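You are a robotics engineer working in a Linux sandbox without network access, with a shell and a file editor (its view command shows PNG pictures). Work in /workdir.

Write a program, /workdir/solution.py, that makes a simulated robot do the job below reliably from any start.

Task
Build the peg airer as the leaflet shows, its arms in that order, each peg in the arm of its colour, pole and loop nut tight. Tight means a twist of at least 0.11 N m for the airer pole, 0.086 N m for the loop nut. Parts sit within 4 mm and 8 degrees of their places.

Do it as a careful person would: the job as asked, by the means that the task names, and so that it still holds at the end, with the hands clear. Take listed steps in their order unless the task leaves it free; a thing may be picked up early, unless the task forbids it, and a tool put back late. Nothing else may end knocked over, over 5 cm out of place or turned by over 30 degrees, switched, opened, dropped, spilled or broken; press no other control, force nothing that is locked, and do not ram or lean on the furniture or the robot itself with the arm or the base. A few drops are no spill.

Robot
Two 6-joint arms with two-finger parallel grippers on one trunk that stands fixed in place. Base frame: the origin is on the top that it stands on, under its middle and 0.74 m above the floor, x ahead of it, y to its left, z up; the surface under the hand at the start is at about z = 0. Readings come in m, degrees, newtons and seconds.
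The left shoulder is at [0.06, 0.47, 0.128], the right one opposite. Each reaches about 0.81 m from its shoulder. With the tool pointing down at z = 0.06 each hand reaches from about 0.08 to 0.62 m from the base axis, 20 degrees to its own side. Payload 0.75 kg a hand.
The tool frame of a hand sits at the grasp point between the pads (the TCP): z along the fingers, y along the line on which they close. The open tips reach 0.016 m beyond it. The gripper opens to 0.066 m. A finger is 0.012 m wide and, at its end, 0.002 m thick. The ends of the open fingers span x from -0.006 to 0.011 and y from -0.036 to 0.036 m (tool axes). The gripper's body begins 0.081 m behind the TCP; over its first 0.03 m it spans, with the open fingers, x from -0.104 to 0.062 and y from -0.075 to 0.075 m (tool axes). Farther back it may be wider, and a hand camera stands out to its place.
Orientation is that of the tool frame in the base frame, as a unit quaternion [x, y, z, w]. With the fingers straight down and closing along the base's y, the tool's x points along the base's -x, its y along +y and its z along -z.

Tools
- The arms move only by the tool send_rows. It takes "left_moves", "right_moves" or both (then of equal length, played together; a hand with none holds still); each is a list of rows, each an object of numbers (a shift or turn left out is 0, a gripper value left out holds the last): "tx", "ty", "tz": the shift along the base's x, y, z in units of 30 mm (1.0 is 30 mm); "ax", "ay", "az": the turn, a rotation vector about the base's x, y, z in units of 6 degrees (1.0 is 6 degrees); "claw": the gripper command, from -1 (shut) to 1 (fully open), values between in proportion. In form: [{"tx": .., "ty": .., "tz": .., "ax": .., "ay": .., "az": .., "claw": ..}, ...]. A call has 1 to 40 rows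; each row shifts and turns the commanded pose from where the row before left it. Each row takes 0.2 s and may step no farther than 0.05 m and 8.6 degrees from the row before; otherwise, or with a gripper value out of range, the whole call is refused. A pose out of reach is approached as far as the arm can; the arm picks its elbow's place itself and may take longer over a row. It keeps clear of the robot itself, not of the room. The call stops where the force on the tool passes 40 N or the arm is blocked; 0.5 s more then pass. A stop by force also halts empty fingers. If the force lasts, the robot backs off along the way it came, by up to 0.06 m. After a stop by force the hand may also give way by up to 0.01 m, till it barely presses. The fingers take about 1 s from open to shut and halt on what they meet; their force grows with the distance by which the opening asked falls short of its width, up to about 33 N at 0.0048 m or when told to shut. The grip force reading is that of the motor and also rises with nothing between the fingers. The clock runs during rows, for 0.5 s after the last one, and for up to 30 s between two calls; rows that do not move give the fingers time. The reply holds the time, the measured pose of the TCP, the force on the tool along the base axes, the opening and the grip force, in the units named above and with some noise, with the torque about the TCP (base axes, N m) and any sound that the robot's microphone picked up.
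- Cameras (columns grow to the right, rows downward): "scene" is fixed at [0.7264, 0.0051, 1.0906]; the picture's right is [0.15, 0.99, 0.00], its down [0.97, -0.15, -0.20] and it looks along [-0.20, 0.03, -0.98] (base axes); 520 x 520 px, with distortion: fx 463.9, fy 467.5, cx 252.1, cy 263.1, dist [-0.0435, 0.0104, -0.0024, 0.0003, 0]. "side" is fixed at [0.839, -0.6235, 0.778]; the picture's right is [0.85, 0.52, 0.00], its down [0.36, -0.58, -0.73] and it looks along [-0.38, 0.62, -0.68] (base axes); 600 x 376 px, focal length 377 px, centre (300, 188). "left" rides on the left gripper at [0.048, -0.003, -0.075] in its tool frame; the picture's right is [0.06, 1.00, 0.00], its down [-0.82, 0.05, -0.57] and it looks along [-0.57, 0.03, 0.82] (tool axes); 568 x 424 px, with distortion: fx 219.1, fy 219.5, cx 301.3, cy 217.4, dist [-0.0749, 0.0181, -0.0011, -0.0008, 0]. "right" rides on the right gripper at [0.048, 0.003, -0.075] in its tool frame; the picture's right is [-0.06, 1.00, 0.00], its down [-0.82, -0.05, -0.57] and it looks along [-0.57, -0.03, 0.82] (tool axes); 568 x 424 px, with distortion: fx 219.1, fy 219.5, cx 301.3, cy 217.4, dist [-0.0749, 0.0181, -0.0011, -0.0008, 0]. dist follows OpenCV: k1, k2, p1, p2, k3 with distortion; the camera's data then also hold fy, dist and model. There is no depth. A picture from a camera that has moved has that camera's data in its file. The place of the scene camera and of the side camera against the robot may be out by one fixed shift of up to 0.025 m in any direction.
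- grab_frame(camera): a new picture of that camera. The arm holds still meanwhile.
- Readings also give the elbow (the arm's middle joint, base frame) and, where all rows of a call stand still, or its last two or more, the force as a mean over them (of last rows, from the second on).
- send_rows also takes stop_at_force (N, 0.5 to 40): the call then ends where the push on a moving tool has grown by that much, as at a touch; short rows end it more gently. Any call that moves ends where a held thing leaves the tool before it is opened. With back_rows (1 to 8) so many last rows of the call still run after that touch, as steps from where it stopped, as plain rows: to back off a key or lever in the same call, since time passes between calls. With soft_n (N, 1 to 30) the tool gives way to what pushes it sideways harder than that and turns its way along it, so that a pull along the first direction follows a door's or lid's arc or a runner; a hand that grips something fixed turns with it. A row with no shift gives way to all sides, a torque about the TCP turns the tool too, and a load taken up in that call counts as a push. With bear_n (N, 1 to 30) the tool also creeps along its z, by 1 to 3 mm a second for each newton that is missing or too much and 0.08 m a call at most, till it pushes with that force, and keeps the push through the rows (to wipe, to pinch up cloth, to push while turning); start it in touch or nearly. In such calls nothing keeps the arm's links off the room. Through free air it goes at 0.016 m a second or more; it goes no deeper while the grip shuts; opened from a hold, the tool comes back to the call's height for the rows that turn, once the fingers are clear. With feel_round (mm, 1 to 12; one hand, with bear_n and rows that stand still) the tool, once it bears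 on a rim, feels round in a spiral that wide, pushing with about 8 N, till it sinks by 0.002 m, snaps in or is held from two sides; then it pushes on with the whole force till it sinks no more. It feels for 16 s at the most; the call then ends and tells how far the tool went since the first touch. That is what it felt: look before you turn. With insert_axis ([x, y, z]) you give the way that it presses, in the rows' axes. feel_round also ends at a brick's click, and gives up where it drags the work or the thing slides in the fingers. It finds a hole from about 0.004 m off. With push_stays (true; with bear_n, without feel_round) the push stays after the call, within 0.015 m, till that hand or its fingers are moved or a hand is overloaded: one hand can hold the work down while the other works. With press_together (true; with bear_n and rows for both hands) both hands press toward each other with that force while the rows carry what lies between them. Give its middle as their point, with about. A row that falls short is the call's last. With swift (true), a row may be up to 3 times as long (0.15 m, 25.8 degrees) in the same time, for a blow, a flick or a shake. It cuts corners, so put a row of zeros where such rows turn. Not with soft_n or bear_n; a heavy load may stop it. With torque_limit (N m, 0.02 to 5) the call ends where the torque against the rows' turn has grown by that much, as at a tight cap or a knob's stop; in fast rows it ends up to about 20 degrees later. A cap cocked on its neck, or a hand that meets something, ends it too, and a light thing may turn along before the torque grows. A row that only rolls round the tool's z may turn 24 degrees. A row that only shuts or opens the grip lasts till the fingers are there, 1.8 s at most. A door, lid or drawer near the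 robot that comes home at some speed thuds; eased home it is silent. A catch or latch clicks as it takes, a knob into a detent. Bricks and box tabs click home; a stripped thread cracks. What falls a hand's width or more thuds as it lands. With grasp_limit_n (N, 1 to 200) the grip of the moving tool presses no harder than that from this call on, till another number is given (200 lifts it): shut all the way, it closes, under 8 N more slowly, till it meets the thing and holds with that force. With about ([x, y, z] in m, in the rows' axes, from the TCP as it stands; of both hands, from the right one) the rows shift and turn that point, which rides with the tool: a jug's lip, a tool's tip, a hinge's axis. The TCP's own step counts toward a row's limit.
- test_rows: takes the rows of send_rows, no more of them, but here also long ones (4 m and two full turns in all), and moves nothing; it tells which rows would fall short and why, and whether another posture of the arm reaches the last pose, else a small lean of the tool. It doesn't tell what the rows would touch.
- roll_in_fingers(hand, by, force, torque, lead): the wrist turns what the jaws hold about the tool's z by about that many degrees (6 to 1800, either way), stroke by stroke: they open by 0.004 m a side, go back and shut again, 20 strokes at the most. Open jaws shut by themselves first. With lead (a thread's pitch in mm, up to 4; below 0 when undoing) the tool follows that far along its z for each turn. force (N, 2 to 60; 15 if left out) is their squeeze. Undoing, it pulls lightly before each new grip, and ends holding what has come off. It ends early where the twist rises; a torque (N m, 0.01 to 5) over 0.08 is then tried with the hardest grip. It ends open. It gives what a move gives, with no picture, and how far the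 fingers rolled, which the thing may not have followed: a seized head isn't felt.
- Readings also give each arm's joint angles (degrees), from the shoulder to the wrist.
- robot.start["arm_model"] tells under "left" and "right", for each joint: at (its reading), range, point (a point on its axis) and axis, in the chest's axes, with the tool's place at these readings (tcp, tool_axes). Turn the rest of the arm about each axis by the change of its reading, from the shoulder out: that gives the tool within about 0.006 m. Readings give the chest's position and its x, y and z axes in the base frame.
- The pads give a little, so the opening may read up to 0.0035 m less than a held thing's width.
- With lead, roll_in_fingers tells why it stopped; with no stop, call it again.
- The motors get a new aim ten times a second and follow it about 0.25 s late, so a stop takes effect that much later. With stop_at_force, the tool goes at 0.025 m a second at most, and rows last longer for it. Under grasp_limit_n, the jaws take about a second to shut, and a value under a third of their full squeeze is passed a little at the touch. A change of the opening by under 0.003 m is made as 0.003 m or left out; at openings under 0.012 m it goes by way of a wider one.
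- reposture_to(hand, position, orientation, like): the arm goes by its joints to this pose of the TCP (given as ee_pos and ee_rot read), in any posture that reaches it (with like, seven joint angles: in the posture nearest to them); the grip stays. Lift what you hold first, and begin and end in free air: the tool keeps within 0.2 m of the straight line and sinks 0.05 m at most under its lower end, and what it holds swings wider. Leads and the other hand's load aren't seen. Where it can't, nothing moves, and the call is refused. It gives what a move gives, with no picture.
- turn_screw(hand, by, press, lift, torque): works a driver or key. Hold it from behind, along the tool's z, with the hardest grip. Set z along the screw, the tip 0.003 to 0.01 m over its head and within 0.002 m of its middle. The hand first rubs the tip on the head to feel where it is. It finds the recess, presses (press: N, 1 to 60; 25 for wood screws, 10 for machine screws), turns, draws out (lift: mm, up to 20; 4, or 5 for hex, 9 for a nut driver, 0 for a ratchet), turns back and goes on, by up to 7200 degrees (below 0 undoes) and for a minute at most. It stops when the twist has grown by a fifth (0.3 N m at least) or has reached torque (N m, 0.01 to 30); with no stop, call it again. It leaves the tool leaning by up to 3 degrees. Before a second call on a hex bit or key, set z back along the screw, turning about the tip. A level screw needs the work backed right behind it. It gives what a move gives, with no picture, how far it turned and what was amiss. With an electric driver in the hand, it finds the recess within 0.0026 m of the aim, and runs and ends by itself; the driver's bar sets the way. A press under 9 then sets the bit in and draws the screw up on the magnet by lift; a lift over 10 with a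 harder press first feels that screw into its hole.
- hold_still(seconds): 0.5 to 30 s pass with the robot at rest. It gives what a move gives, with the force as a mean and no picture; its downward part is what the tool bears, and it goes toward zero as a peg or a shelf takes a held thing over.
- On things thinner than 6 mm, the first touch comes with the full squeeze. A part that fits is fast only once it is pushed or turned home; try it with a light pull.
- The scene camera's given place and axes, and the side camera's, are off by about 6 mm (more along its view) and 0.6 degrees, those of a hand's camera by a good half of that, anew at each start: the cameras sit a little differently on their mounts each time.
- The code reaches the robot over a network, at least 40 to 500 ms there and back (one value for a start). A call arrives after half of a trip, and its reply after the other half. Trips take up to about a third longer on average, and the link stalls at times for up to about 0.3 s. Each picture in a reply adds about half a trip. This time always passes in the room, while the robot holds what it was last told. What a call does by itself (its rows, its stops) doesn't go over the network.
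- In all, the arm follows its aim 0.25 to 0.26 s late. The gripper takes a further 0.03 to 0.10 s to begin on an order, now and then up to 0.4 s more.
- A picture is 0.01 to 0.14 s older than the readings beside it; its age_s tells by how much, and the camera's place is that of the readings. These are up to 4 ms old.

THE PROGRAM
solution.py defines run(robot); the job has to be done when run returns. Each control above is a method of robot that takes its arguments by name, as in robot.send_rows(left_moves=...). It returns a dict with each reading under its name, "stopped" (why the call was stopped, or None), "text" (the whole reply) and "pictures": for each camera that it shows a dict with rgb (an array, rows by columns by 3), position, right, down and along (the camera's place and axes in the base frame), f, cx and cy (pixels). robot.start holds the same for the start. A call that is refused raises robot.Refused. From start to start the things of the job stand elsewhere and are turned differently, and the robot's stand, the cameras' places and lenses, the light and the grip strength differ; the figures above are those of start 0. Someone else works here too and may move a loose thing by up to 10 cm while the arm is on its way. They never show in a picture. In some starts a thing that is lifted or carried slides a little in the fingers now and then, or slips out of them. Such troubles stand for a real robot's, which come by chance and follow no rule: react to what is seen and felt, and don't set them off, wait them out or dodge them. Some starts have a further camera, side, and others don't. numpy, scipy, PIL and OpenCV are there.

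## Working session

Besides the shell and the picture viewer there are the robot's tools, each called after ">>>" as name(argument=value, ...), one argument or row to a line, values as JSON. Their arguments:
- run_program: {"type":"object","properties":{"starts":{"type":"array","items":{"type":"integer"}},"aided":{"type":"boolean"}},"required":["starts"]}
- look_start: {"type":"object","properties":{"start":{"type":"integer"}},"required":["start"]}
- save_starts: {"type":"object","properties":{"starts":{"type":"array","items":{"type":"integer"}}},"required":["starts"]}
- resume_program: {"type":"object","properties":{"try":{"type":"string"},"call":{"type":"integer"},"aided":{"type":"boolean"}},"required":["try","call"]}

Start 0 reads:
clock: 0.0
left_ee_pos: [0.3134, 0.1667, 0.2683]
left_ee_rot: [-0.001, 1.0, 0.005, -0.004]
left_ft_force: [0.4, -0.3, 0.4]
left_moment: [0.02, 0.03, -0.02]
left_gripper_width: 0.0659
left_grasp_force: 0.1
left_joint angles: [50.1, 8.3, 0.0, 71.8, 0.0, 100.7, 50.1]
left_elbow: [0.1261, 0.3911, 0.416]
right_ee_pos: [0.2807, -0.0733, 0.2669]
right_ee_rot: [-0.001, 1.0, -0.006, -0.004]
right_ft_force: [0.3, 0.4, 0.4]
right_moment: [0.06, -0.04, -0.01]
right_gripper_width: 0.0659
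right_grasp_force: 0.0
right_joint angles: [60.9, 22.2, 0.0, 51.6, 0.2, 107.0, 60.8]
right_elbow: [0.1418, -0.3228, 0.3829]
chest position: [0.0001, -0.0, 0.1281]
chest axes: [[1.0, 0.0, 0.0], [0.0, 1.0, 0.0], [0.0, 0.0, 1.0]]
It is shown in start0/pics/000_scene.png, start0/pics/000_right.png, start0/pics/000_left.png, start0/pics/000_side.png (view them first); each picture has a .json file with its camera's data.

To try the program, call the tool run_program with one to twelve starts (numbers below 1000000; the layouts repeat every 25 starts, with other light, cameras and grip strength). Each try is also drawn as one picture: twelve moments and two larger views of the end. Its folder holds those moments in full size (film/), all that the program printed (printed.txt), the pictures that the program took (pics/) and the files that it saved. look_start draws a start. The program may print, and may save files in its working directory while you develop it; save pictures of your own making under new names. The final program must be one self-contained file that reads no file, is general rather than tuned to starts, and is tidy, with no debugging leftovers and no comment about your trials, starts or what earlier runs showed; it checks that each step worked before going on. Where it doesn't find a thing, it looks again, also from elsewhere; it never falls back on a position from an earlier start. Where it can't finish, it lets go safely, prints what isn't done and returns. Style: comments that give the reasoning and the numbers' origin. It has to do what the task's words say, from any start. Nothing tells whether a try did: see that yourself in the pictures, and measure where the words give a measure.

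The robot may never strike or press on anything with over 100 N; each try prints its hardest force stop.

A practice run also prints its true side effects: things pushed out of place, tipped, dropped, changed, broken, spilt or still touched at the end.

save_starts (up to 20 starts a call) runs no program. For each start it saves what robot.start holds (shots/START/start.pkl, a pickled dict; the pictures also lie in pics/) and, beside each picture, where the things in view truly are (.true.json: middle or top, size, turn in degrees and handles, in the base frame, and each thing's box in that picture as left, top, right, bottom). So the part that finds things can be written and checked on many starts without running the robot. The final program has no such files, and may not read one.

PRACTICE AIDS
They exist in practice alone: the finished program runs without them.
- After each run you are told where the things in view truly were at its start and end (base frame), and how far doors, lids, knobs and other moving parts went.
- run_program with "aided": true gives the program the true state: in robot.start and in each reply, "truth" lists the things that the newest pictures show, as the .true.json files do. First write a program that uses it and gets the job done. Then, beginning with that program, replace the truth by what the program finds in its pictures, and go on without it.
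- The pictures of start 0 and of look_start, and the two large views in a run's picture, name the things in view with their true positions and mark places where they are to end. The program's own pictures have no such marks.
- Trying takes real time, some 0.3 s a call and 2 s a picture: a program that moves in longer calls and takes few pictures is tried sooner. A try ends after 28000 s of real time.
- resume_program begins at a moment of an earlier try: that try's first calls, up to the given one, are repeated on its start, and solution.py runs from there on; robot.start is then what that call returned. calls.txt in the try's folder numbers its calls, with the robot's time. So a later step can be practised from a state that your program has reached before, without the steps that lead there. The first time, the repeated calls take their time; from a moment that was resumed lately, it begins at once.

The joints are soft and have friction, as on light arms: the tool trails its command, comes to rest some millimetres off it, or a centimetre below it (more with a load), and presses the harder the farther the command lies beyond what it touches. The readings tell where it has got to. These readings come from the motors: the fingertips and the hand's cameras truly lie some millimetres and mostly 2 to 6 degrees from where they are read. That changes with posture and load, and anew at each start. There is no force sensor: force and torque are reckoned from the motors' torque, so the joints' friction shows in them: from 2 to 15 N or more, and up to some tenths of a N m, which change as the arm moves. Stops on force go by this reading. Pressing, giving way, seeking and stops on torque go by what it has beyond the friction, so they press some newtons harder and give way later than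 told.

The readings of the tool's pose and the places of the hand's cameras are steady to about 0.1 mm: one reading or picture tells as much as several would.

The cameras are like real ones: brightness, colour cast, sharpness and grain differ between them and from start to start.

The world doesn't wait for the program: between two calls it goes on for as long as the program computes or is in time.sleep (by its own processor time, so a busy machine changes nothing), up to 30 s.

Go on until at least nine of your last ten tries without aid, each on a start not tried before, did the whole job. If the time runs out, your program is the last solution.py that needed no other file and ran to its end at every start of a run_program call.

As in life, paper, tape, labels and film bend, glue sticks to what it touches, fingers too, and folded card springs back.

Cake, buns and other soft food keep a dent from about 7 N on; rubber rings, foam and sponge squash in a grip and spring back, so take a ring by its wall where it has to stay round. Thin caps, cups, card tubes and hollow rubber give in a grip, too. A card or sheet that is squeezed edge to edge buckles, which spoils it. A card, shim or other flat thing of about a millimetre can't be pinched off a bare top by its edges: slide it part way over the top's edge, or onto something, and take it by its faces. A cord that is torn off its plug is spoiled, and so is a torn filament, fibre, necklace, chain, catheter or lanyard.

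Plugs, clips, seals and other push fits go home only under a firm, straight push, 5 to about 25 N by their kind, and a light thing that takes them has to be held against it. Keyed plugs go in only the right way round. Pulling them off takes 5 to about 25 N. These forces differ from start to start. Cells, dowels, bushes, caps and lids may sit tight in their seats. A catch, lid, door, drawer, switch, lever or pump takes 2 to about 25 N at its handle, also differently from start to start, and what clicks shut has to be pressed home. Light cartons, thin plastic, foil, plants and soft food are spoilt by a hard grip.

```bash
cd /workdir; ls -laR . | head -50; cat start0/pics/*.json; nproc; free -g; python3 -c "import cv2, numpy, scipy; print(cv2.__version__, numpy.__version__, scipy.__version__)"
```

```text
.:
total 16
drwxr-xr-x  4 agent agent 4096 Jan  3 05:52 .
drwxr-xr-x 22 root  root  4096 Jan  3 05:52 ..
drwxr-xr-x  2 agent agent 4096 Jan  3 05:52 pics
drwxr-xr-x  3 agent agent 4096 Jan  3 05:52 start0

./pics:
total 8
drwxr-xr-x 2 agent agent 4096 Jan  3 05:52 .
drwxr-xr-x 4 agent agent 4096 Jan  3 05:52 ..

./start0:
total 12
drwxr-xr-x 3 agent agent 4096 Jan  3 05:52 .
drwxr-xr-x 4 agent agent 4096 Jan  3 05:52 ..
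drwxr-xr-x 2 agent agent 4096 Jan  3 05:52 pics

./start0/pics:
total 1524
drwxr-xr-x 2 agent agent   4096 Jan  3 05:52 .
drwxr-xr-x 3 agent agent   4096 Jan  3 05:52 ..
-rw-r--r-- 1 agent agent    275 Jan  1  1970 000_left.json
-rw-r--r-- 1 agent agent 360053 Jan  1  1970 000_left.png
-rw-r--r-- 1 agent agent    279 Jan  1  1970 000_right.json
-rw-r--r-- 1 agent agent 360701 Jan  1  1970 000_right.png
-rw-r--r-- 1 agent agent    273 Jan  1  1970 000_scene.json
-rw-r--r-- 1 agent agent 385472 Jan  1  1970 000_scene.png
-rw-r--r-- 1 agent agent    195 Jan  1  1970 000_side.json
-rw-r--r-- 1 agent agent 420930 Jan  1  1970 000_side.png
{"position": [0.2663, 0.1611, 0.3425], "right": [-0.0613, 0.9981, 0.0086], "down": [0.8214, 0.0455, 0.5685], "along": [0.567, 0.042, -0.8227], "f": 219.1, "cx": 301.3, "cy": 217.4, "fy": 219.5, "dist": [-0.0749, 0.0181, -0.0011, -0.0008, 0], "model": "radial", "age_s": 0.03}{"position": [0.2337, -0.0694, 0.3419], "right": [0.0579, 0.9982, -0.0138], "down": [0.822, -0.0398, 0.568], "along": [0.5665, -0.0442, -0.8229], "f": 219.1, "cx": 301.3, "cy": 217.4, "fy": 219.5, "dist": [-0.0749, 0.0181, -0.0011, -0.0008, 0], "model": "radial", "age_s": 0.023}{"position": [0.7264, 0.0051, 1.0906], "right": [0.155, 0.9879, 0.0], "down": [0.9685, -0.1519, -0.1974], "along": [-0.195, 0.0306, -0.9803], "f": 463.9, "cx": 252.1, "cy": 263.1, "fy": 467.5, "dist": [-0.0435, 0.0104, -0.0024, 0.0003, 0], "model": "radial", "age_s": 0.05}{"position": [0.839, -0.6235, 0.778], "right": [0.8537, 0.5208, 0.0], "down": [0.3566, -0.5846, -0.7288], "along": [-0.3795, 0.6222, -0.6847], "f": 376.6, "cx": 300.0, "cy": 188.0, "age_s": 0.09}2
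               total        used        free      shared  buff/cache   available
Mem:               3           0           3           0           0           3
Swap:              0           0           0
4.12.0 2.3.5 1.16.1
```

View /workdir/start0/pics/000_scene.png

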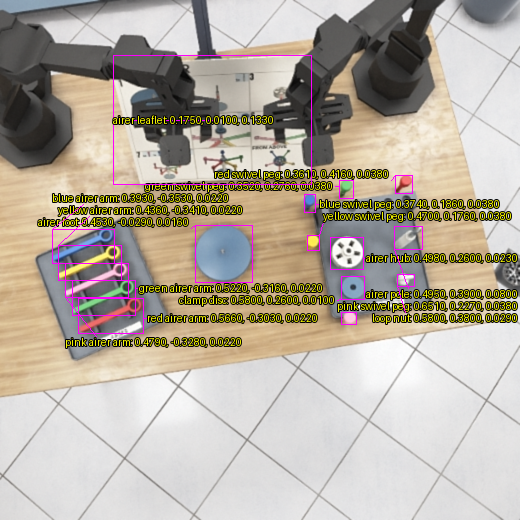

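View /workdir/start0/pics/000_right.png

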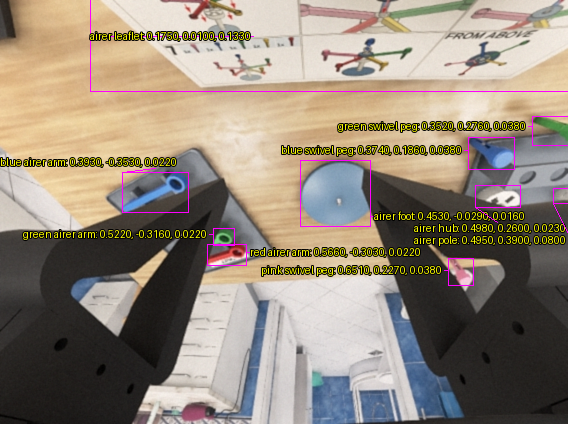

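View /workdir/start0/pics/000_left.png

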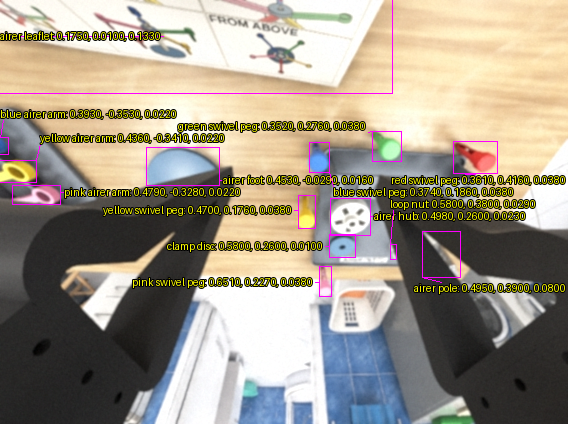

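View /workdir/start0/pics/000_side.png

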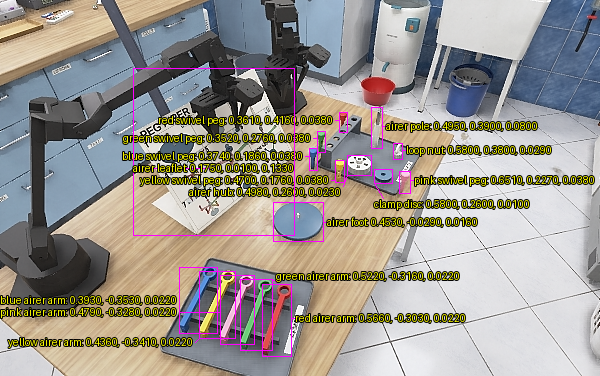

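>>> save_starts(
  starts=[0,1,2,3,4,5,6,7,8,9,10,11,12,13,14,15,16,17,18,19],
)

```text
shots/0: start.pkl, pics/000_scene.true.json, pics/000_right.true.json, pics/000_left.true.json, pics/000_side.true.json
shots/1: start.pkl, pics/000_scene.true.json, pics/000_right.true.json, pics/000_left.true.json, pics/000_side.true.json
shots/2: start.pkl, pics/000_scene.true.json, pics/000_right.true.json, pics/000_left.true.json, pics/000_side.true.json
shots/3: start.pkl, pics/000_scene.true.json, pics/000_right.true.json, pics/000_left.true.json, pics/000_side.true.json
shots/4: start.pkl, pics/000_scene.true.json, pics/000_right.true.json, pics/000_left.true.json, pics/000_side.true.json
shots/5: start.pkl, pics/000_scene.true.json, pics/000_right.true.json, pics/000_left.true.json, pics/000_side.true.json
shots/6: start.pkl, pics/000_scene.true.json, pics/000_right.true.json, pics/000_left.true.json, pics/000_side.true.json
shots/7: start.pkl, pics/000_scene.true.json, pics/000_right.true.json, pics/000_left.true.json, pics/000_side.true.json
shots/8: start.pkl, pics/000_scene.true.json, pics/000_right.true.json, pics/000_left.true.json, pics/000_side.true.json
shots/9: start.pkl, pics/000_scene.true.json, pics/000_right.true.json, pics/000_left.true.json, pics/000_side.true.json
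shots/10: start.pkl, pics/000_scene.true.json, pics/000_right.true.json, pics/000_left.true.json, pics/000_side.true.json
shots/11: start.pkl, pics/000_scene.true.json, pics/000_right.true.json, pics/000_left.true.json, pics/000_side.true.json
shots/12: start.pkl, pics/000_scene.true.json, pics/000_right.true.json, pics/000_left.true.json, pics/000_side.true.json
shots/13: start.pkl, pics/000_scene.true.json, pics/000_right.true.json, pics/000_left.true.json, pics/000_side.true.json
shots/14: start.pkl, pics/000_scene.true.json, pics/000_right.true.json, pics/000_left.true.json, pics/000_side.true.json
shots/15: start.pkl, pics/000_scene.true.json, pics/000_right.true.json, pics/000_left.true.json, pics/000_side.true.json
shots/16: start.pkl, pics/000_scene.true.json, pics/000_right.true.json, pics/000_left.true.json, pics/000_side.true.json
shots/17: start.pkl, pics/000_scene.true.json, pics/000_right.true.json, pics/000_left.true.json, pics/000_side.true.json
shots/18: start.pkl, pics/000_scene.true.json, pics/000_right.true.json, pics/000_left.true.json, pics/000_side.true.json
shots/19: start.pkl, pics/000_scene.true.json, pics/000_right.true.json, pics/000_left.true.json, pics/000_side.true.json
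```

```bash
cd /workdir; ls shots/0 shots/0/pics; cat shots/0/pics/000_scene.true.json; echo; python3 -c "
import pickle
d=pickle.load(open('shots/0/start.pkl','rb'))
for k,v in d.items():
    if k=='pictures':
        for c,p in v.items(): print(c,{a:(b if a!='rgb' else b.shape) for a,b in p.items()})
    else: print(k,':',v)
"
```

```text
shots/0:
pics
start.pkl

shots/0/pics:
000_left.json
000_left.png
000_left.true.json
000_right.json
000_right.png
000_right.true.json
000_scene.json
000_scene.png
000_scene.true.json
000_side.json
000_side.png
000_side.true.json
{"time_s": 0.0, "things": [{"name": "airer foot", "centre": [0.453, -0.029, 0.016], "size": [0.136, 0.136, 0.032], "yaw": 98.0, "tilt": 0, "foot_top_z": [0.0, 0.032], "box": [195, 225, 252, 282]}, {"name": "airer hub", "centre": [0.498, 0.26, 0.023], "size": [0.071, 0.072, 0.037], "yaw": 90.0, "tilt": 0, "foot_top_z": [0.004, 0.041], "box": [330, 237, 363, 269]}, {"name": "red airer arm", "centre": [0.566, -0.303, 0.022], "size": [0.149, 0.029, 0.032], "yaw": 106.0, "tilt": 0, "foot_top_z": [0.006, 0.038], "box": [78, 298, 143, 333]}, {"name": "red swivel peg", "centre": [0.361, 0.416, 0.038], "size": [0.026, 0.026, 0.076], "yaw": 125.0, "tilt": 0, "foot_top_z": [0.0, 0.076], "box": [395, 175, 412, 193]}, {"name": "yellow airer arm", "centre": [0.436, -0.341, 0.022], "size": [0.149, 0.029, 0.032], "yaw": 106.0, "tilt": 0, "foot_top_z": [0.006, 0.038], "box": [58, 245, 121, 280]}, {"name": "yellow swivel peg", "centre": [0.47, 0.176, 0.038], "size": [0.026, 0.026, 0.076], "yaw": -161.0, "tilt": 0, "foot_top_z": [0.0, 0.076], "box": [307, 235, 319, 250]}, {"name": "green airer arm", "centre": [0.522, -0.316, 0.022], "size": [0.149, 0.029, 0.032], "yaw": 106.0, "tilt": 0, "foot_top_z": [0.006, 0.038], "box": [72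, 280, 135, 315]}, {"name": "green swivel peg", "centre": [0.352, 0.276, 0.038], "size": [0.026, 0.026, 0.076], "yaw": -100.0, "tilt": 0, "foot_top_z": [0.0, 0.076], "box": [339, 180, 353, 198]}, {"name": "blue airer arm", "centre": [0.393, -0.353, 0.022], "size": [0.149, 0.029, 0.032], "yaw": 106.0, "tilt": 0, "foot_top_z": [0.006, 0.038], "box": [52, 229, 114, 263]}, {"name": "blue swivel peg", "centre": [0.374, 0.186, 0.038], "size": [0.026, 0.026, 0.076], "yaw": 95.0, "tilt": 0, "foot_top_z": [0.0, 0.076], "box": [304, 194, 315, 212]}, {"name": "pink airer arm", "centre": [0.479, -0.328, 0.022], "size": [0.149, 0.029, 0.032], "yaw": 106.0, "tilt": 0, "foot_top_z": [0.006, 0.038], "box": [65, 263, 128, 297]}, {"name": "pink swivel peg", "centre": [0.651, 0.227, 0.038], "size": [0.026, 0.026, 0.076], "yaw": 109.0, "tilt": 0, "foot_top_z": [0.0, 0.076], "box": [341, 312, 356, 324]}, {"name": "clamp disc", "centre": [0.58, 0.26, 0.01], "size": [0.054, 0.051, 0.012], "yaw": 90.0, "tilt": 0, "foot_top_z": [0.004, 0.016], "box": [341, 276, 364, 299]}, {"name": "airer pole", "centre": [0.495, 0.39, 0.08], "size": [0.022, 0.022, 0.152], "yaw": 90.0, "tilt": 0, "foot_top_z": [0.004, 0.156], "box": [394, 226, 422, 249]}, {"name": "loop nut", "centre": [0.58, 0.38, 0.029], "size": [0.039, 0.026, 0.05], "yaw": 90.0, "tilt": 0, "foot_top_z": [0.004, 0.054], "box": [397, 274, 414, 286]}, {"name": "airer leaflet", "centre": [0.175, 0.01, 0.133], "size": [0.42, 0.193, 0.265], "yaw": 84.0, "tilt": 0, "foot_top_z": [0.0, 0.265], "box": [113, 55, 311, 184]}]}
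stopped : None
text : clock: 0.0
left_ee_pos: [0.3134, 0.1667, 0.2683]
left_ee_rot: [-0.001, 1.0, 0.005, -0.004]
left_ft_force: [0.4, -0.3, 0.4]
left_moment: [0.02, 0.03, -0.02]
left_gripper_width: 0.0659
left_grasp_force: 0.1
left_joint angles: [50.1, 8.3, 0.0, 71.8, 0.0, 100.7, 50.1]
left_elbow: [0.1261, 0.3911, 0.416]
right_ee_pos: [0.2807, -0.0733, 0.2669]
right_ee_rot: [-0.001, 1.0, -0.006, -0.004]
right_ft_force: [0.3, 0.4, 0.4]
right_moment: [0.06, -0.04, -0.01]
right_gripper_width: 0.0659
right_grasp_force: 0.0
right_joint angles: [60.9, 22.2, 0.0, 51.6, 0.2, 107.0, 60.8]
right_elbow: [0.1418, -0.3228, 0.3829]
chest position: [0.0001, -0.0, 0.1281]
chest axes: [[1.0, 0.0, 0.0], [0.0, 1.0, 0.0], [0.0, 0.0, 1.0]]
clock : 0.0
left_ee_pos : [0.3134, 0.1667, 0.2683]
left_ee_rot : [-0.001, 1.0, 0.005, -0.004]
left_ft_force : [0.4, -0.3, 0.4]
left_moment : [0.02, 0.03, -0.02]
left_gripper_width : 0.0659
left_grasp_force : 0.1
left_joint angles : [50.1, 8.3, 0.0, 71.8, 0.0, 100.7, 50.1]
left_elbow : [0.1261, 0.3911, 0.416]
right_ee_pos : [0.2807, -0.0733, 0.2669]
right_ee_rot : [-0.001, 1.0, -0.006, -0.004]
right_ft_force : [0.3, 0.4, 0.4]
right_moment : [0.06, -0.04, -0.01]
right_gripper_width : 0.0659
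right_grasp_force : 0.0
right_joint angles : [60.9, 22.2, 0.0, 51.6, 0.2, 107.0, 60.8]
right_elbow : [0.1418, -0.3228, 0.3829]
chest position : [0.0001, -0.0, 0.1281]
chest axes : [[1.0, 0.0, 0.0], [0.0, 1.0, 0.0], [0.0, 0.0, 1.0]]
scene {'position': array([0.7264, 0.0051, 1.0906]), 'right': array([0.155 , 0.9879, 0.    ]), 'down': array([ 0.9685, -0.1519, -0.1974]), 'along': array([-0.195 ,  0.0306, -0.9803]), 'f': 463.9, 'cx': 252.1, 'cy': 263.1, 'fy': 467.5, 'dist': array([-0.0435,  0.0104, -0.0024,  0.0003,  0.    ]), 'model': 'radial', 'age_s': 0.05, 'rgb': (520, 520, 3)}
right {'position': array([ 0.2337, -0.0694,  0.3419]), 'right': array([ 0.0579,  0.9982, -0.0138]), 'down': array([ 0.822 , -0.0398,  0.568 ]), 'along': array([ 0.5665, -0.0442, -0.8229]), 'f': 219.1, 'cx': 301.3, 'cy': 217.4, 'fy': 219.5, 'dist': array([-0.0749,  0.0181, -0.0011, -0.0008,  0.    ]), 'model': 'radial', 'age_s': 0.023, 'rgb': (424, 568, 3)}
left {'position': array([0.2663, 0.1611, 0.3425]), 'right': array([-0.0613,  0.9981,  0.0086]), 'down': array([0.8214, 0.0455, 0.5685]), 'along': array([ 0.567 ,  0.042 , -0.8227]), 'f': 219.1, 'cx': 301.3, 'cy': 217.4, 'fy': 219.5, 'dist': array([-0.0749,  0.0181, -0.0011, -0.0008,  0.    ]), 'model': 'radial', 'age_s': 0.03, 'rgb': (424, 568, 3)}
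side {'position': array([ 0.839 , -0.6235,  0.778 ]), 'right': array([0.8537, 0.5208, 0.    ]), 'down': array([ 0.3566, -0.5846, -0.7288]), 'along': array([-0.3795,  0.6222, -0.6847]), 'f': 376.6, 'cx': 300.0, 'cy': 188.0, 'age_s': 0.09, 'rgb': (376, 600, 3)}
arm_model : {'left': {'at': [50.12, 8.33, 0.01, 71.75, 0.02, 100.66, 50.15], 'range': [[-175.0, 175.0], [-104.0, 70.0], [0.0, 0.0], [2.0, 178.0], [-175.0, 175.0], [-105.0, 126.0], [-175.0, 175.0]], 'point': [[0.06, 0.47, -0.048], [0.06, 0.47, 0.0], [0.06, 0.47, 0.0], [0.1256, 0.3914, 0.2882], [0.2519, 0.2402, 0.3227], [0.3151, 0.1646, 0.3399], [0.3142, 0.1657, 0.2352]], 'axis': [[0.0, 0.0, -1.0], [0.7674, 0.6411, 0.0], [0.0, 0.0, 0.0], [0.7674, 0.6411, 0.0], [-0.6315, 0.756, -0.1723], [0.7675, 0.6411, -0.0003], [0.0085, -0.0097, 0.9999]], 'slides': [False, False, False, False, False, False, False], 'tcp': [0.3135, 0.1666, 0.1402], 'tool_axes': [[-1.0, -0.0011, 0.0077], [-0.0011, 1.0, 0.0097], [-0.0077, 0.0097, -0.9999]]}, 'right': {'at': [60.88, 22.25, 0.0, 51.62, 0.16, 106.98, 60.8], 'range': [[-175.0, 175.0], [-104.0, 70.0], [0.0, 0.0], [2.0, 178.0], [-175.0, 175.0], [-105.0, 126.0], [-175.0, 175.0]], 'point': [[0.06, -0.47, -0.048], [0.06, -0.47, 0.0], [0.06, -0.47, 0.0], [0.1421, -0.3226, 0.2552], [0.2356, -0.1548, 0.3107], [0.2824, -0.0709, 0.3385], [0.2813, -0.0721, 0.2338]], 'axis': [[0.0, 0.0, 1.0], [-0.8736, 0.4866, 0.0], [0.0, 0.0, 0.0], [-0.8736, 0.4866, 0.0], [0.4675, 0.8392, 0.2778], [-0.874, 0.486, 0.0027], [-0.0096, -0.0117, -0.9999]], 'slides': [False, False, False, False, False, False, False], 'tcp': [0.2805, -0.0732, 0.1388], 'tool_axes': [[-1.0, -0.0013, 0.0088], [-0.0014, 0.9999, -0.0117], [-0.0088, -0.0117, -0.9999]]}}
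```

>>> save_starts(
  starts=[20,21,22,23,24,25,26,27,28,29,30,31,32,33,34,35,36,37,38,39],
)

```text
shots/20: start.pkl, pics/000_scene.true.json, pics/000_right.true.json, pics/000_left.true.json, pics/000_side.true.json
shots/21: start.pkl, pics/000_scene.true.json, pics/000_right.true.json, pics/000_left.true.json, pics/000_side.true.json
shots/22: start.pkl, pics/000_scene.true.json, pics/000_right.true.json, pics/000_left.true.json, pics/000_side.true.json
shots/23: start.pkl, pics/000_scene.true.json, pics/000_right.true.json, pics/000_left.true.json, pics/000_side.true.json
shots/24: start.pkl, pics/000_scene.true.json, pics/000_right.true.json, pics/000_left.true.json, pics/000_side.true.json
shots/25: start.pkl, pics/000_scene.true.json, pics/000_right.true.json, pics/000_left.true.json, pics/000_side.true.json
shots/26: start.pkl, pics/000_scene.true.json, pics/000_right.true.json, pics/000_left.true.json, pics/000_side.true.json
shots/27: start.pkl, pics/000_scene.true.json, pics/000_right.true.json, pics/000_left.true.json, pics/000_side.true.json
shots/28: start.pkl, pics/000_scene.true.json, pics/000_right.true.json, pics/000_left.true.json, pics/000_side.true.json
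shots/29: start.pkl, pics/000_scene.true.json, pics/000_right.true.json, pics/000_left.true.json, pics/000_side.true.json
shots/30: start.pkl, pics/000_scene.true.json, pics/000_right.true.json, pics/000_left.true.json, pics/000_side.true.json
shots/31: start.pkl, pics/000_scene.true.json, pics/000_right.true.json, pics/000_left.true.json, pics/000_side.true.json
shots/32: start.pkl, pics/000_scene.true.json, pics/000_right.true.json, pics/000_left.true.json, pics/000_side.true.json
shots/33: start.pkl, pics/000_scene.true.json, pics/000_right.true.json, pics/000_left.true.json, pics/000_side.true.json
shots/34: start.pkl, pics/000_scene.true.json, pics/000_right.true.json, pics/000_left.true.json, pics/000_side.true.json
shots/35: start.pkl, pics/000_scene.true.json, pics/000_right.true.json, pics/000_left.true.json, pics/000_side.true.json
shots/36: start.pkl, pics/000_scene.true.json, pics/000_right.true.json, pics/000_left.true.json, pics/000_side.true.json
shots/37: start.pkl, pics/000_scene.true.json, pics/000_right.true.json, pics/000_left.true.json, pics/000_side.true.json
shots/38: start.pkl, pics/000_scene.true.json, pics/000_right.true.json, pics/000_left.true.json, pics/000_side.true.json
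shots/39: start.pkl, pics/000_scene.true.json, pics/000_right.true.json, pics/000_left.true.json, pics/000_side.true.json
```

```bash
cd /workdir; mkdir -p dev v; cat > dev/mont.py <<'E'
import sys, cv2, numpy as np
def mont(ims, cols, out=None, scale=1.0, labels=None):
    h=max(i.shape[0] for i in ims); w=max(i.shape[1] for i in ims)
    rows=(len(ims)+cols-1)//cols
    M=np.zeros((rows*h,cols*w,3),np.uint8)
    for k,i in enumerate(ims):
        if i.ndim==2: i=cv2.cvtColor(i,cv2.COLOR_GRAY2BGR)
        M[(k//cols)*h:(k//cols)*h+i.shape[0],(k%cols)*w:(k%cols)*w+i.shape[1]]=i
        if labels: cv2.putText(M,str(labels[k]),((k%cols)*w+3,(k//cols)*h+16),0,0.55,(0,0,255),2)
    if scale!=1: M=cv2.resize(M,None,fx=scale,fy=scale,interpolation=cv2.INTER_AREA if scale<1 else cv2.INTER_CUBIC)
    if out: cv2.imwrite(out,M)
    return M
if __name__=='__main__':
    out=sys.argv[1]; cols=int(sys.argv[2]); sc=float(sys.argv[3])
    mont([cv2.imread(f) for f in sys.argv[4:]],cols,out,sc,[f.split('/')[-1][:-4] for f in sys.argv[4:]])
E
python3 - <<'E'
import sys; sys.path.insert(0,'dev')
from mont import *
import pickle
D=[pickle.load(open(f'shots/{i}/start.pkl','rb')) for i in range(40)]
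print([list(d['pictures']) for d in D if len(d['pictures'])<4])
mont([d['pictures']['scene']['rgb'][:,:,::-1] for d in D[:12]],4,'v/scenes.png',1,list(range(12)))
for i,d in enumerate(D):
    s=d['pictures']['scene']; t=d['pictures'].get('side'); l=d['pictures']['left']
    print(i,s['position'],s['along'],s['f'],s['rgb'].shape[:2],'|',t and (t['position'],t['f'],t['rgb'].shape[:2]),'|',l['f'],l['cx'],l['cy'],l['rgb'].shape[:2], d['arm_model']['left']['point'][1])
cv2.imwrite('v/side0.png',cv2.resize(D[0]['pictures']['side']['rgb'][50:376,120:450,::-1],None,fx=4,fy=4,interpolation=cv2.INTER_CUBIC))
E
```

```text
[]
0 [0.7264 0.0051 1.0906] [-0.195   0.0306 -0.9803] 463.9 (520, 520) | (array([ 0.839 , -0.6235,  0.778 ]), 376.6, (376, 600)) | 219.1 301.3 217.4 (424, 568) [0.06, 0.47, 0.0]
1 [0.9235 0.3099 1.372 ] [-0.2951 -0.1994 -0.9344] 559.8 (520, 520) | (array([ 1.0353, -0.6048,  1.1785]), 503.7, (376, 600)) | 219.1 301.3 217.4 (424, 568) [0.06, 0.47, 0.0]
2 [0.967  0.2177 1.2063] [-0.3757 -0.0602 -0.9248] 359.3 (520, 520) | (array([ 0.9396, -0.4105,  1.0499]), 335.8, (376, 600)) | 219.1 301.3 217.4 (424, 568) [0.06, 0.47, 0.0]
3 [ 0.9272 -0.1342  1.1086] [-0.3133  0.1694 -0.9344] 443.5 (520, 520) | (array([ 0.9485, -0.6553,  0.8354]), 424.9, (376, 600)) | 219.1 301.3 217.4 (424, 568) [0.06, 0.47, 0.0]
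4 [ 0.6549 -0.1806  1.1297] [-0.0151  0.1643 -0.9863] 487.3 (520, 520) | (array([ 0.8104, -0.6726,  0.852 ]), 419.8, (376, 600)) | 219.1 301.3 217.4 (424, 568) [0.06, 0.47, 0.0]
5 [0.9417 0.4617 1.5239] [-0.3314 -0.2007 -0.9219] 461.3 (520, 520) | (array([0.8555, 0.8799, 0.9093]), 482.0, (376, 600)) | 219.1 301.3 217.4 (424, 568) [0.06, 0.47, 0.0]
6 [ 0.4961 -0.1915  1.092 ] [ 0.1006  0.0995 -0.9899] 504.2 (520, 520) | (array([0.8883, 0.4061, 0.8852]), 363.4, (376, 600)) | 219.1 301.3 217.4 (424, 568) [0.06, 0.47, 0.0]
7 [ 0.8329 -0.188   1.1108] [-0.3198  0.155  -0.9347] 354.6 (520, 520) | (array([0.8985, 0.5131, 0.9632]), 359.5, (376, 600)) | 219.1 301.3 217.4 (424, 568) [0.06, 0.47, 0.0]
8 [ 0.924  -0.0554  1.1159] [-0.4061  0.0558 -0.9121] 399.6 (520, 520) | (array([1.0151, 0.6162, 0.8148]), 395.4, (376, 600)) | 219.1 301.3 217.4 (424, 568) [0.06, 0.47, 0.0]
9 [0.7562 0.0895 1.0673] [-0.1544 -0.0899 -0.9839] 468.5 (520, 520) | (array([ 1.0733, -0.5976,  1.155 ]), 516.5, (376, 600)) | 219.1 301.3 217.4 (424, 568) [0.06, 0.47, 0.0]
10 [ 0.6944 -0.0058  1.1093] [-0.1077  0.0712 -0.9916] 464.4 (520, 520) | (array([1.0622, 0.5603, 0.7354]), 490.1, (376, 600)) | 219.1 301.3 217.4 (424, 568) [0.06, 0.47, 0.0]
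11 [ 0.8166 -0.0943  1.1528] [-0.1603  0.1519 -0.9753] 420.5 (520, 520) | (array([ 1.2408, -1.2565,  1.1639]), 516.5, (376, 600)) | 219.1 301.3 217.4 (424, 568) [0.06, 0.47, 0.0]
12 [0.9029 0.0548 1.0679] [-0.3356  0.0243 -0.9417] 426.5 (520, 520) | (array([0.9302, 0.714 , 0.7339]), 424.4, (376, 600)) | 219.1 301.3 217.4 (424, 568) [0.06, 0.47, 0.0]
13 [0.8457 0.1904 1.259 ] [-0.233   0.0073 -0.9724] 400.3 (520, 520) | (array([ 0.816 , -0.5633,  0.9524]), 336.4, (376, 600)) | 219.1 301.3 217.4 (424, 568) [0.06, 0.47, 0.0]
14 [ 0.7669 -0.1378  1.1386] [-0.1342  0.239  -0.9617] 439.7 (520, 520) | (array([1.1399, 0.7154, 0.7156]), 516.5, (376, 600)) | 219.1 301.3 217.4 (424, 568) [0.06, 0.47, 0.0]
15 [0.9546 0.1412 1.2184] [-0.3862 -0.0043 -0.9224] 375.8 (520, 520) | (array([ 0.9241, -0.7045,  0.7802]), 374.7, (376, 600)) | 219.1 301.3 217.4 (424, 568) [0.06, 0.47, 0.0]
16 [ 0.7625 -0.1074  1.0952] [-0.2128  0.12   -0.9697] 502.9 (520, 520) | (array([0.8733, 0.8217, 1.1573]), 514.4, (376, 600)) | 219.1 301.3 217.4 (424, 568) [0.06, 0.47, 0.0]
17 [0.6899 0.2947 1.3306] [-0.1141  0.0049 -0.9935] 360.4 (520, 520) | (array([ 1.0466, -0.3033,  1.1378]), 394.4, (376, 600)) | 219.1 301.3 217.4 (424, 568) [0.06, 0.47, 0.0]
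18 [0.8167 0.131  1.1239] [-0.295  -0.0647 -0.9533] 416.8 (520, 520) | (array([ 0.7826, -0.5626,  0.939 ]), 364.9, (376, 600)) | 219.1 301.3 217.4 (424, 568) [0.06, 0.47, 0.0]
19 [0.908  0.0824 1.0597] [-0.2975  0.0109 -0.9547] 504.0 (520, 520) | (array([0.9029, 0.8155, 0.6943]), 426.9, (376, 600)) | 219.1 301.3 217.4 (424, 568) [0.06, 0.47, 0.0]
20 [0.7901 0.0121 1.0644] [-0.2588  0.0253 -0.9656] 439.9 (520, 520) | (array([1.0398, 0.5895, 0.662 ]), 408.7, (376, 600)) | 219.1 301.3 217.4 (424, 568) [0.06, 0.47, 0.0]
21 [ 0.7357 -0.1018  1.0832] [-0.251   0.1155 -0.9611] 473.9 (520, 520) | (array([0.7429, 0.676 , 0.7505]), 439.8, (376, 600)) | 219.1 301.3 217.4 (424, 568) [0.06, 0.47, 0.0]
22 [0.874  0.338  1.4189] [-0.1797 -0.2056 -0.962 ] 617.3 (520, 520) | (array([1.1454, 0.9113, 0.9196]), 516.5, (376, 600)) | 219.1 301.3 217.4 (424, 568) [0.06, 0.47, 0.0]
23 [0.7603 0.0486 1.1072] [-0.1921  0.0087 -0.9813] 458.5 (520, 520) | (array([ 0.7893, -0.5846,  0.8305]), 342.0, (376, 600)) | 219.1 301.3 217.4 (424, 568) [0.06, 0.47, 0.0]
24 [1.0023 0.0954 1.1989] [-0.4073  0.0565 -0.9115] 436.0 (520, 520) | (array([1.2533, 0.973 , 1.1949]), 516.5, (376, 600)) | 219.1 301.3 217.4 (424, 568) [0.06, 0.47, 0.0]
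25 [ 0.8178 -0.0773  1.0599] [-0.2946  0.105  -0.9498] 465.2 (520, 520) | (array([ 0.9348, -0.6767,  0.6369]), 423.8, (376, 600)) | 219.1 301.3 217.4 (424, 568) [0.06, 0.47, 0.0]
26 [0.8134 0.2504 1.2191] [-0.324  -0.0661 -0.9437] 360.5 (520, 520) | (array([ 0.9154, -0.3964,  1.0071]), 356.5, (376, 600)) | 219.1 301.3 217.4 (424, 568) [0.06, 0.47, 0.0]
27 [ 0.8882 -0.0271  1.0712] [-0.3277 -0.0077 -0.9447] 466.8 (520, 520) | (array([ 0.9593, -0.6033,  0.7971]), 397.0, (376, 600)) | 219.1 301.3 217.4 (424, 568) [0.06, 0.47, 0.0]
28 [0.5023 0.1695 1.2903] [ 0.0829 -0.087  -0.9928] 486.0 (520, 520) | (array([ 1.167 , -0.6093,  1.2958]), 460.2, (376, 600)) | 219.1 301.3 217.4 (424, 568) [0.06, 0.47, 0.0]
29 [ 0.8822 -0.1286  1.0941] [-0.3113  0.0815 -0.9468] 526.1 (520, 520) | (array([0.9295, 0.4583, 0.9345]), 454.8, (376, 600)) | 219.1 301.3 217.4 (424, 568) [0.06, 0.47, 0.0]
30 [0.576  0.2792 1.264 ] [-0.0238 -0.2328 -0.9722] 487.1 (520, 520) | (array([ 0.8228, -0.6927,  0.7792]), 403.0, (376, 600)) | 219.1 301.3 217.4 (424, 568) [0.06, 0.47, 0.0]
31 [ 0.8253 -0.2392  1.0406] [-0.2732  0.1572 -0.949 ] 499.0 (520, 520) | (array([ 1.0326, -1.0119,  0.8546]), 516.5, (376, 600)) | 219.1 301.3 217.4 (424, 568) [0.06, 0.47, 0.0]
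32 [ 0.9903 -0.1433  1.4392] [-0.3445  0.1037 -0.933 ] 490.0 (520, 520) | (array([0.9303, 0.6466, 0.8367]), 404.0, (376, 600)) | 219.1 301.3 217.4 (424, 568) [0.06, 0.47, 0.0]
33 [ 0.8172 -0.1113  1.0951] [-0.2384  0.2298 -0.9436] 438.5 (520, 520) | (array([ 1.1651, -0.4705,  0.7096]), 451.6, (376, 600)) | 219.1 301.3 217.4 (424, 568) [0.06, 0.47, 0.0]
34 [0.7523 0.0219 1.0638] [-0.1826 -0.0119 -0.9831] 489.3 (520, 520) | (array([ 0.8375, -0.516 ,  0.848 ]), 416.7, (376, 600)) | 219.1 301.3 217.4 (424, 568) [0.06, 0.47, 0.0]
35 [ 0.7392 -0.0517  1.139 ] [-0.1979  0.0303 -0.9798] 370.8 (520, 520) | (array([ 1.1413, -0.9433,  0.8755]), 516.5, (376, 600)) | 219.1 301.3 217.4 (424, 568) [0.06, 0.47, 0.0]
36 [ 0.8976 -0.113   1.2349] [-0.3266  0.0656 -0.9429] 337.4 (520, 520) | (array([0.8589, 0.5275, 1.0429]), 334.2, (376, 600)) | 219.1 301.3 217.4 (424, 568) [0.06, 0.47, 0.0]
37 [0.9901 0.5068 1.501 ] [-0.2933 -0.2913 -0.9106] 645.4 (520, 520) | (array([ 1.3562, -0.7838,  0.8949]), 516.5, (376, 600)) | 219.1 301.3 217.4 (424, 568) [0.06, 0.47, 0.0]
38 [0.6112 0.2037 1.2713] [-0.0248  0.0404 -0.9989] 359.8 (520, 520) | (array([0.8889, 0.9518, 0.824 ]), 485.8, (376, 600)) | 219.1 301.3 217.4 (424, 568) [0.06, 0.47, 0.0]
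39 [0.7885 0.1024 1.208 ] [-0.2348 -0.0219 -0.9718] 390.9 (520, 520) | (array([ 0.8408, -1.1375,  0.8953]), 516.5, (376, 600)) | 219.1 301.3 217.4 (424, 568) [0.06, 0.47, 0.0]
```

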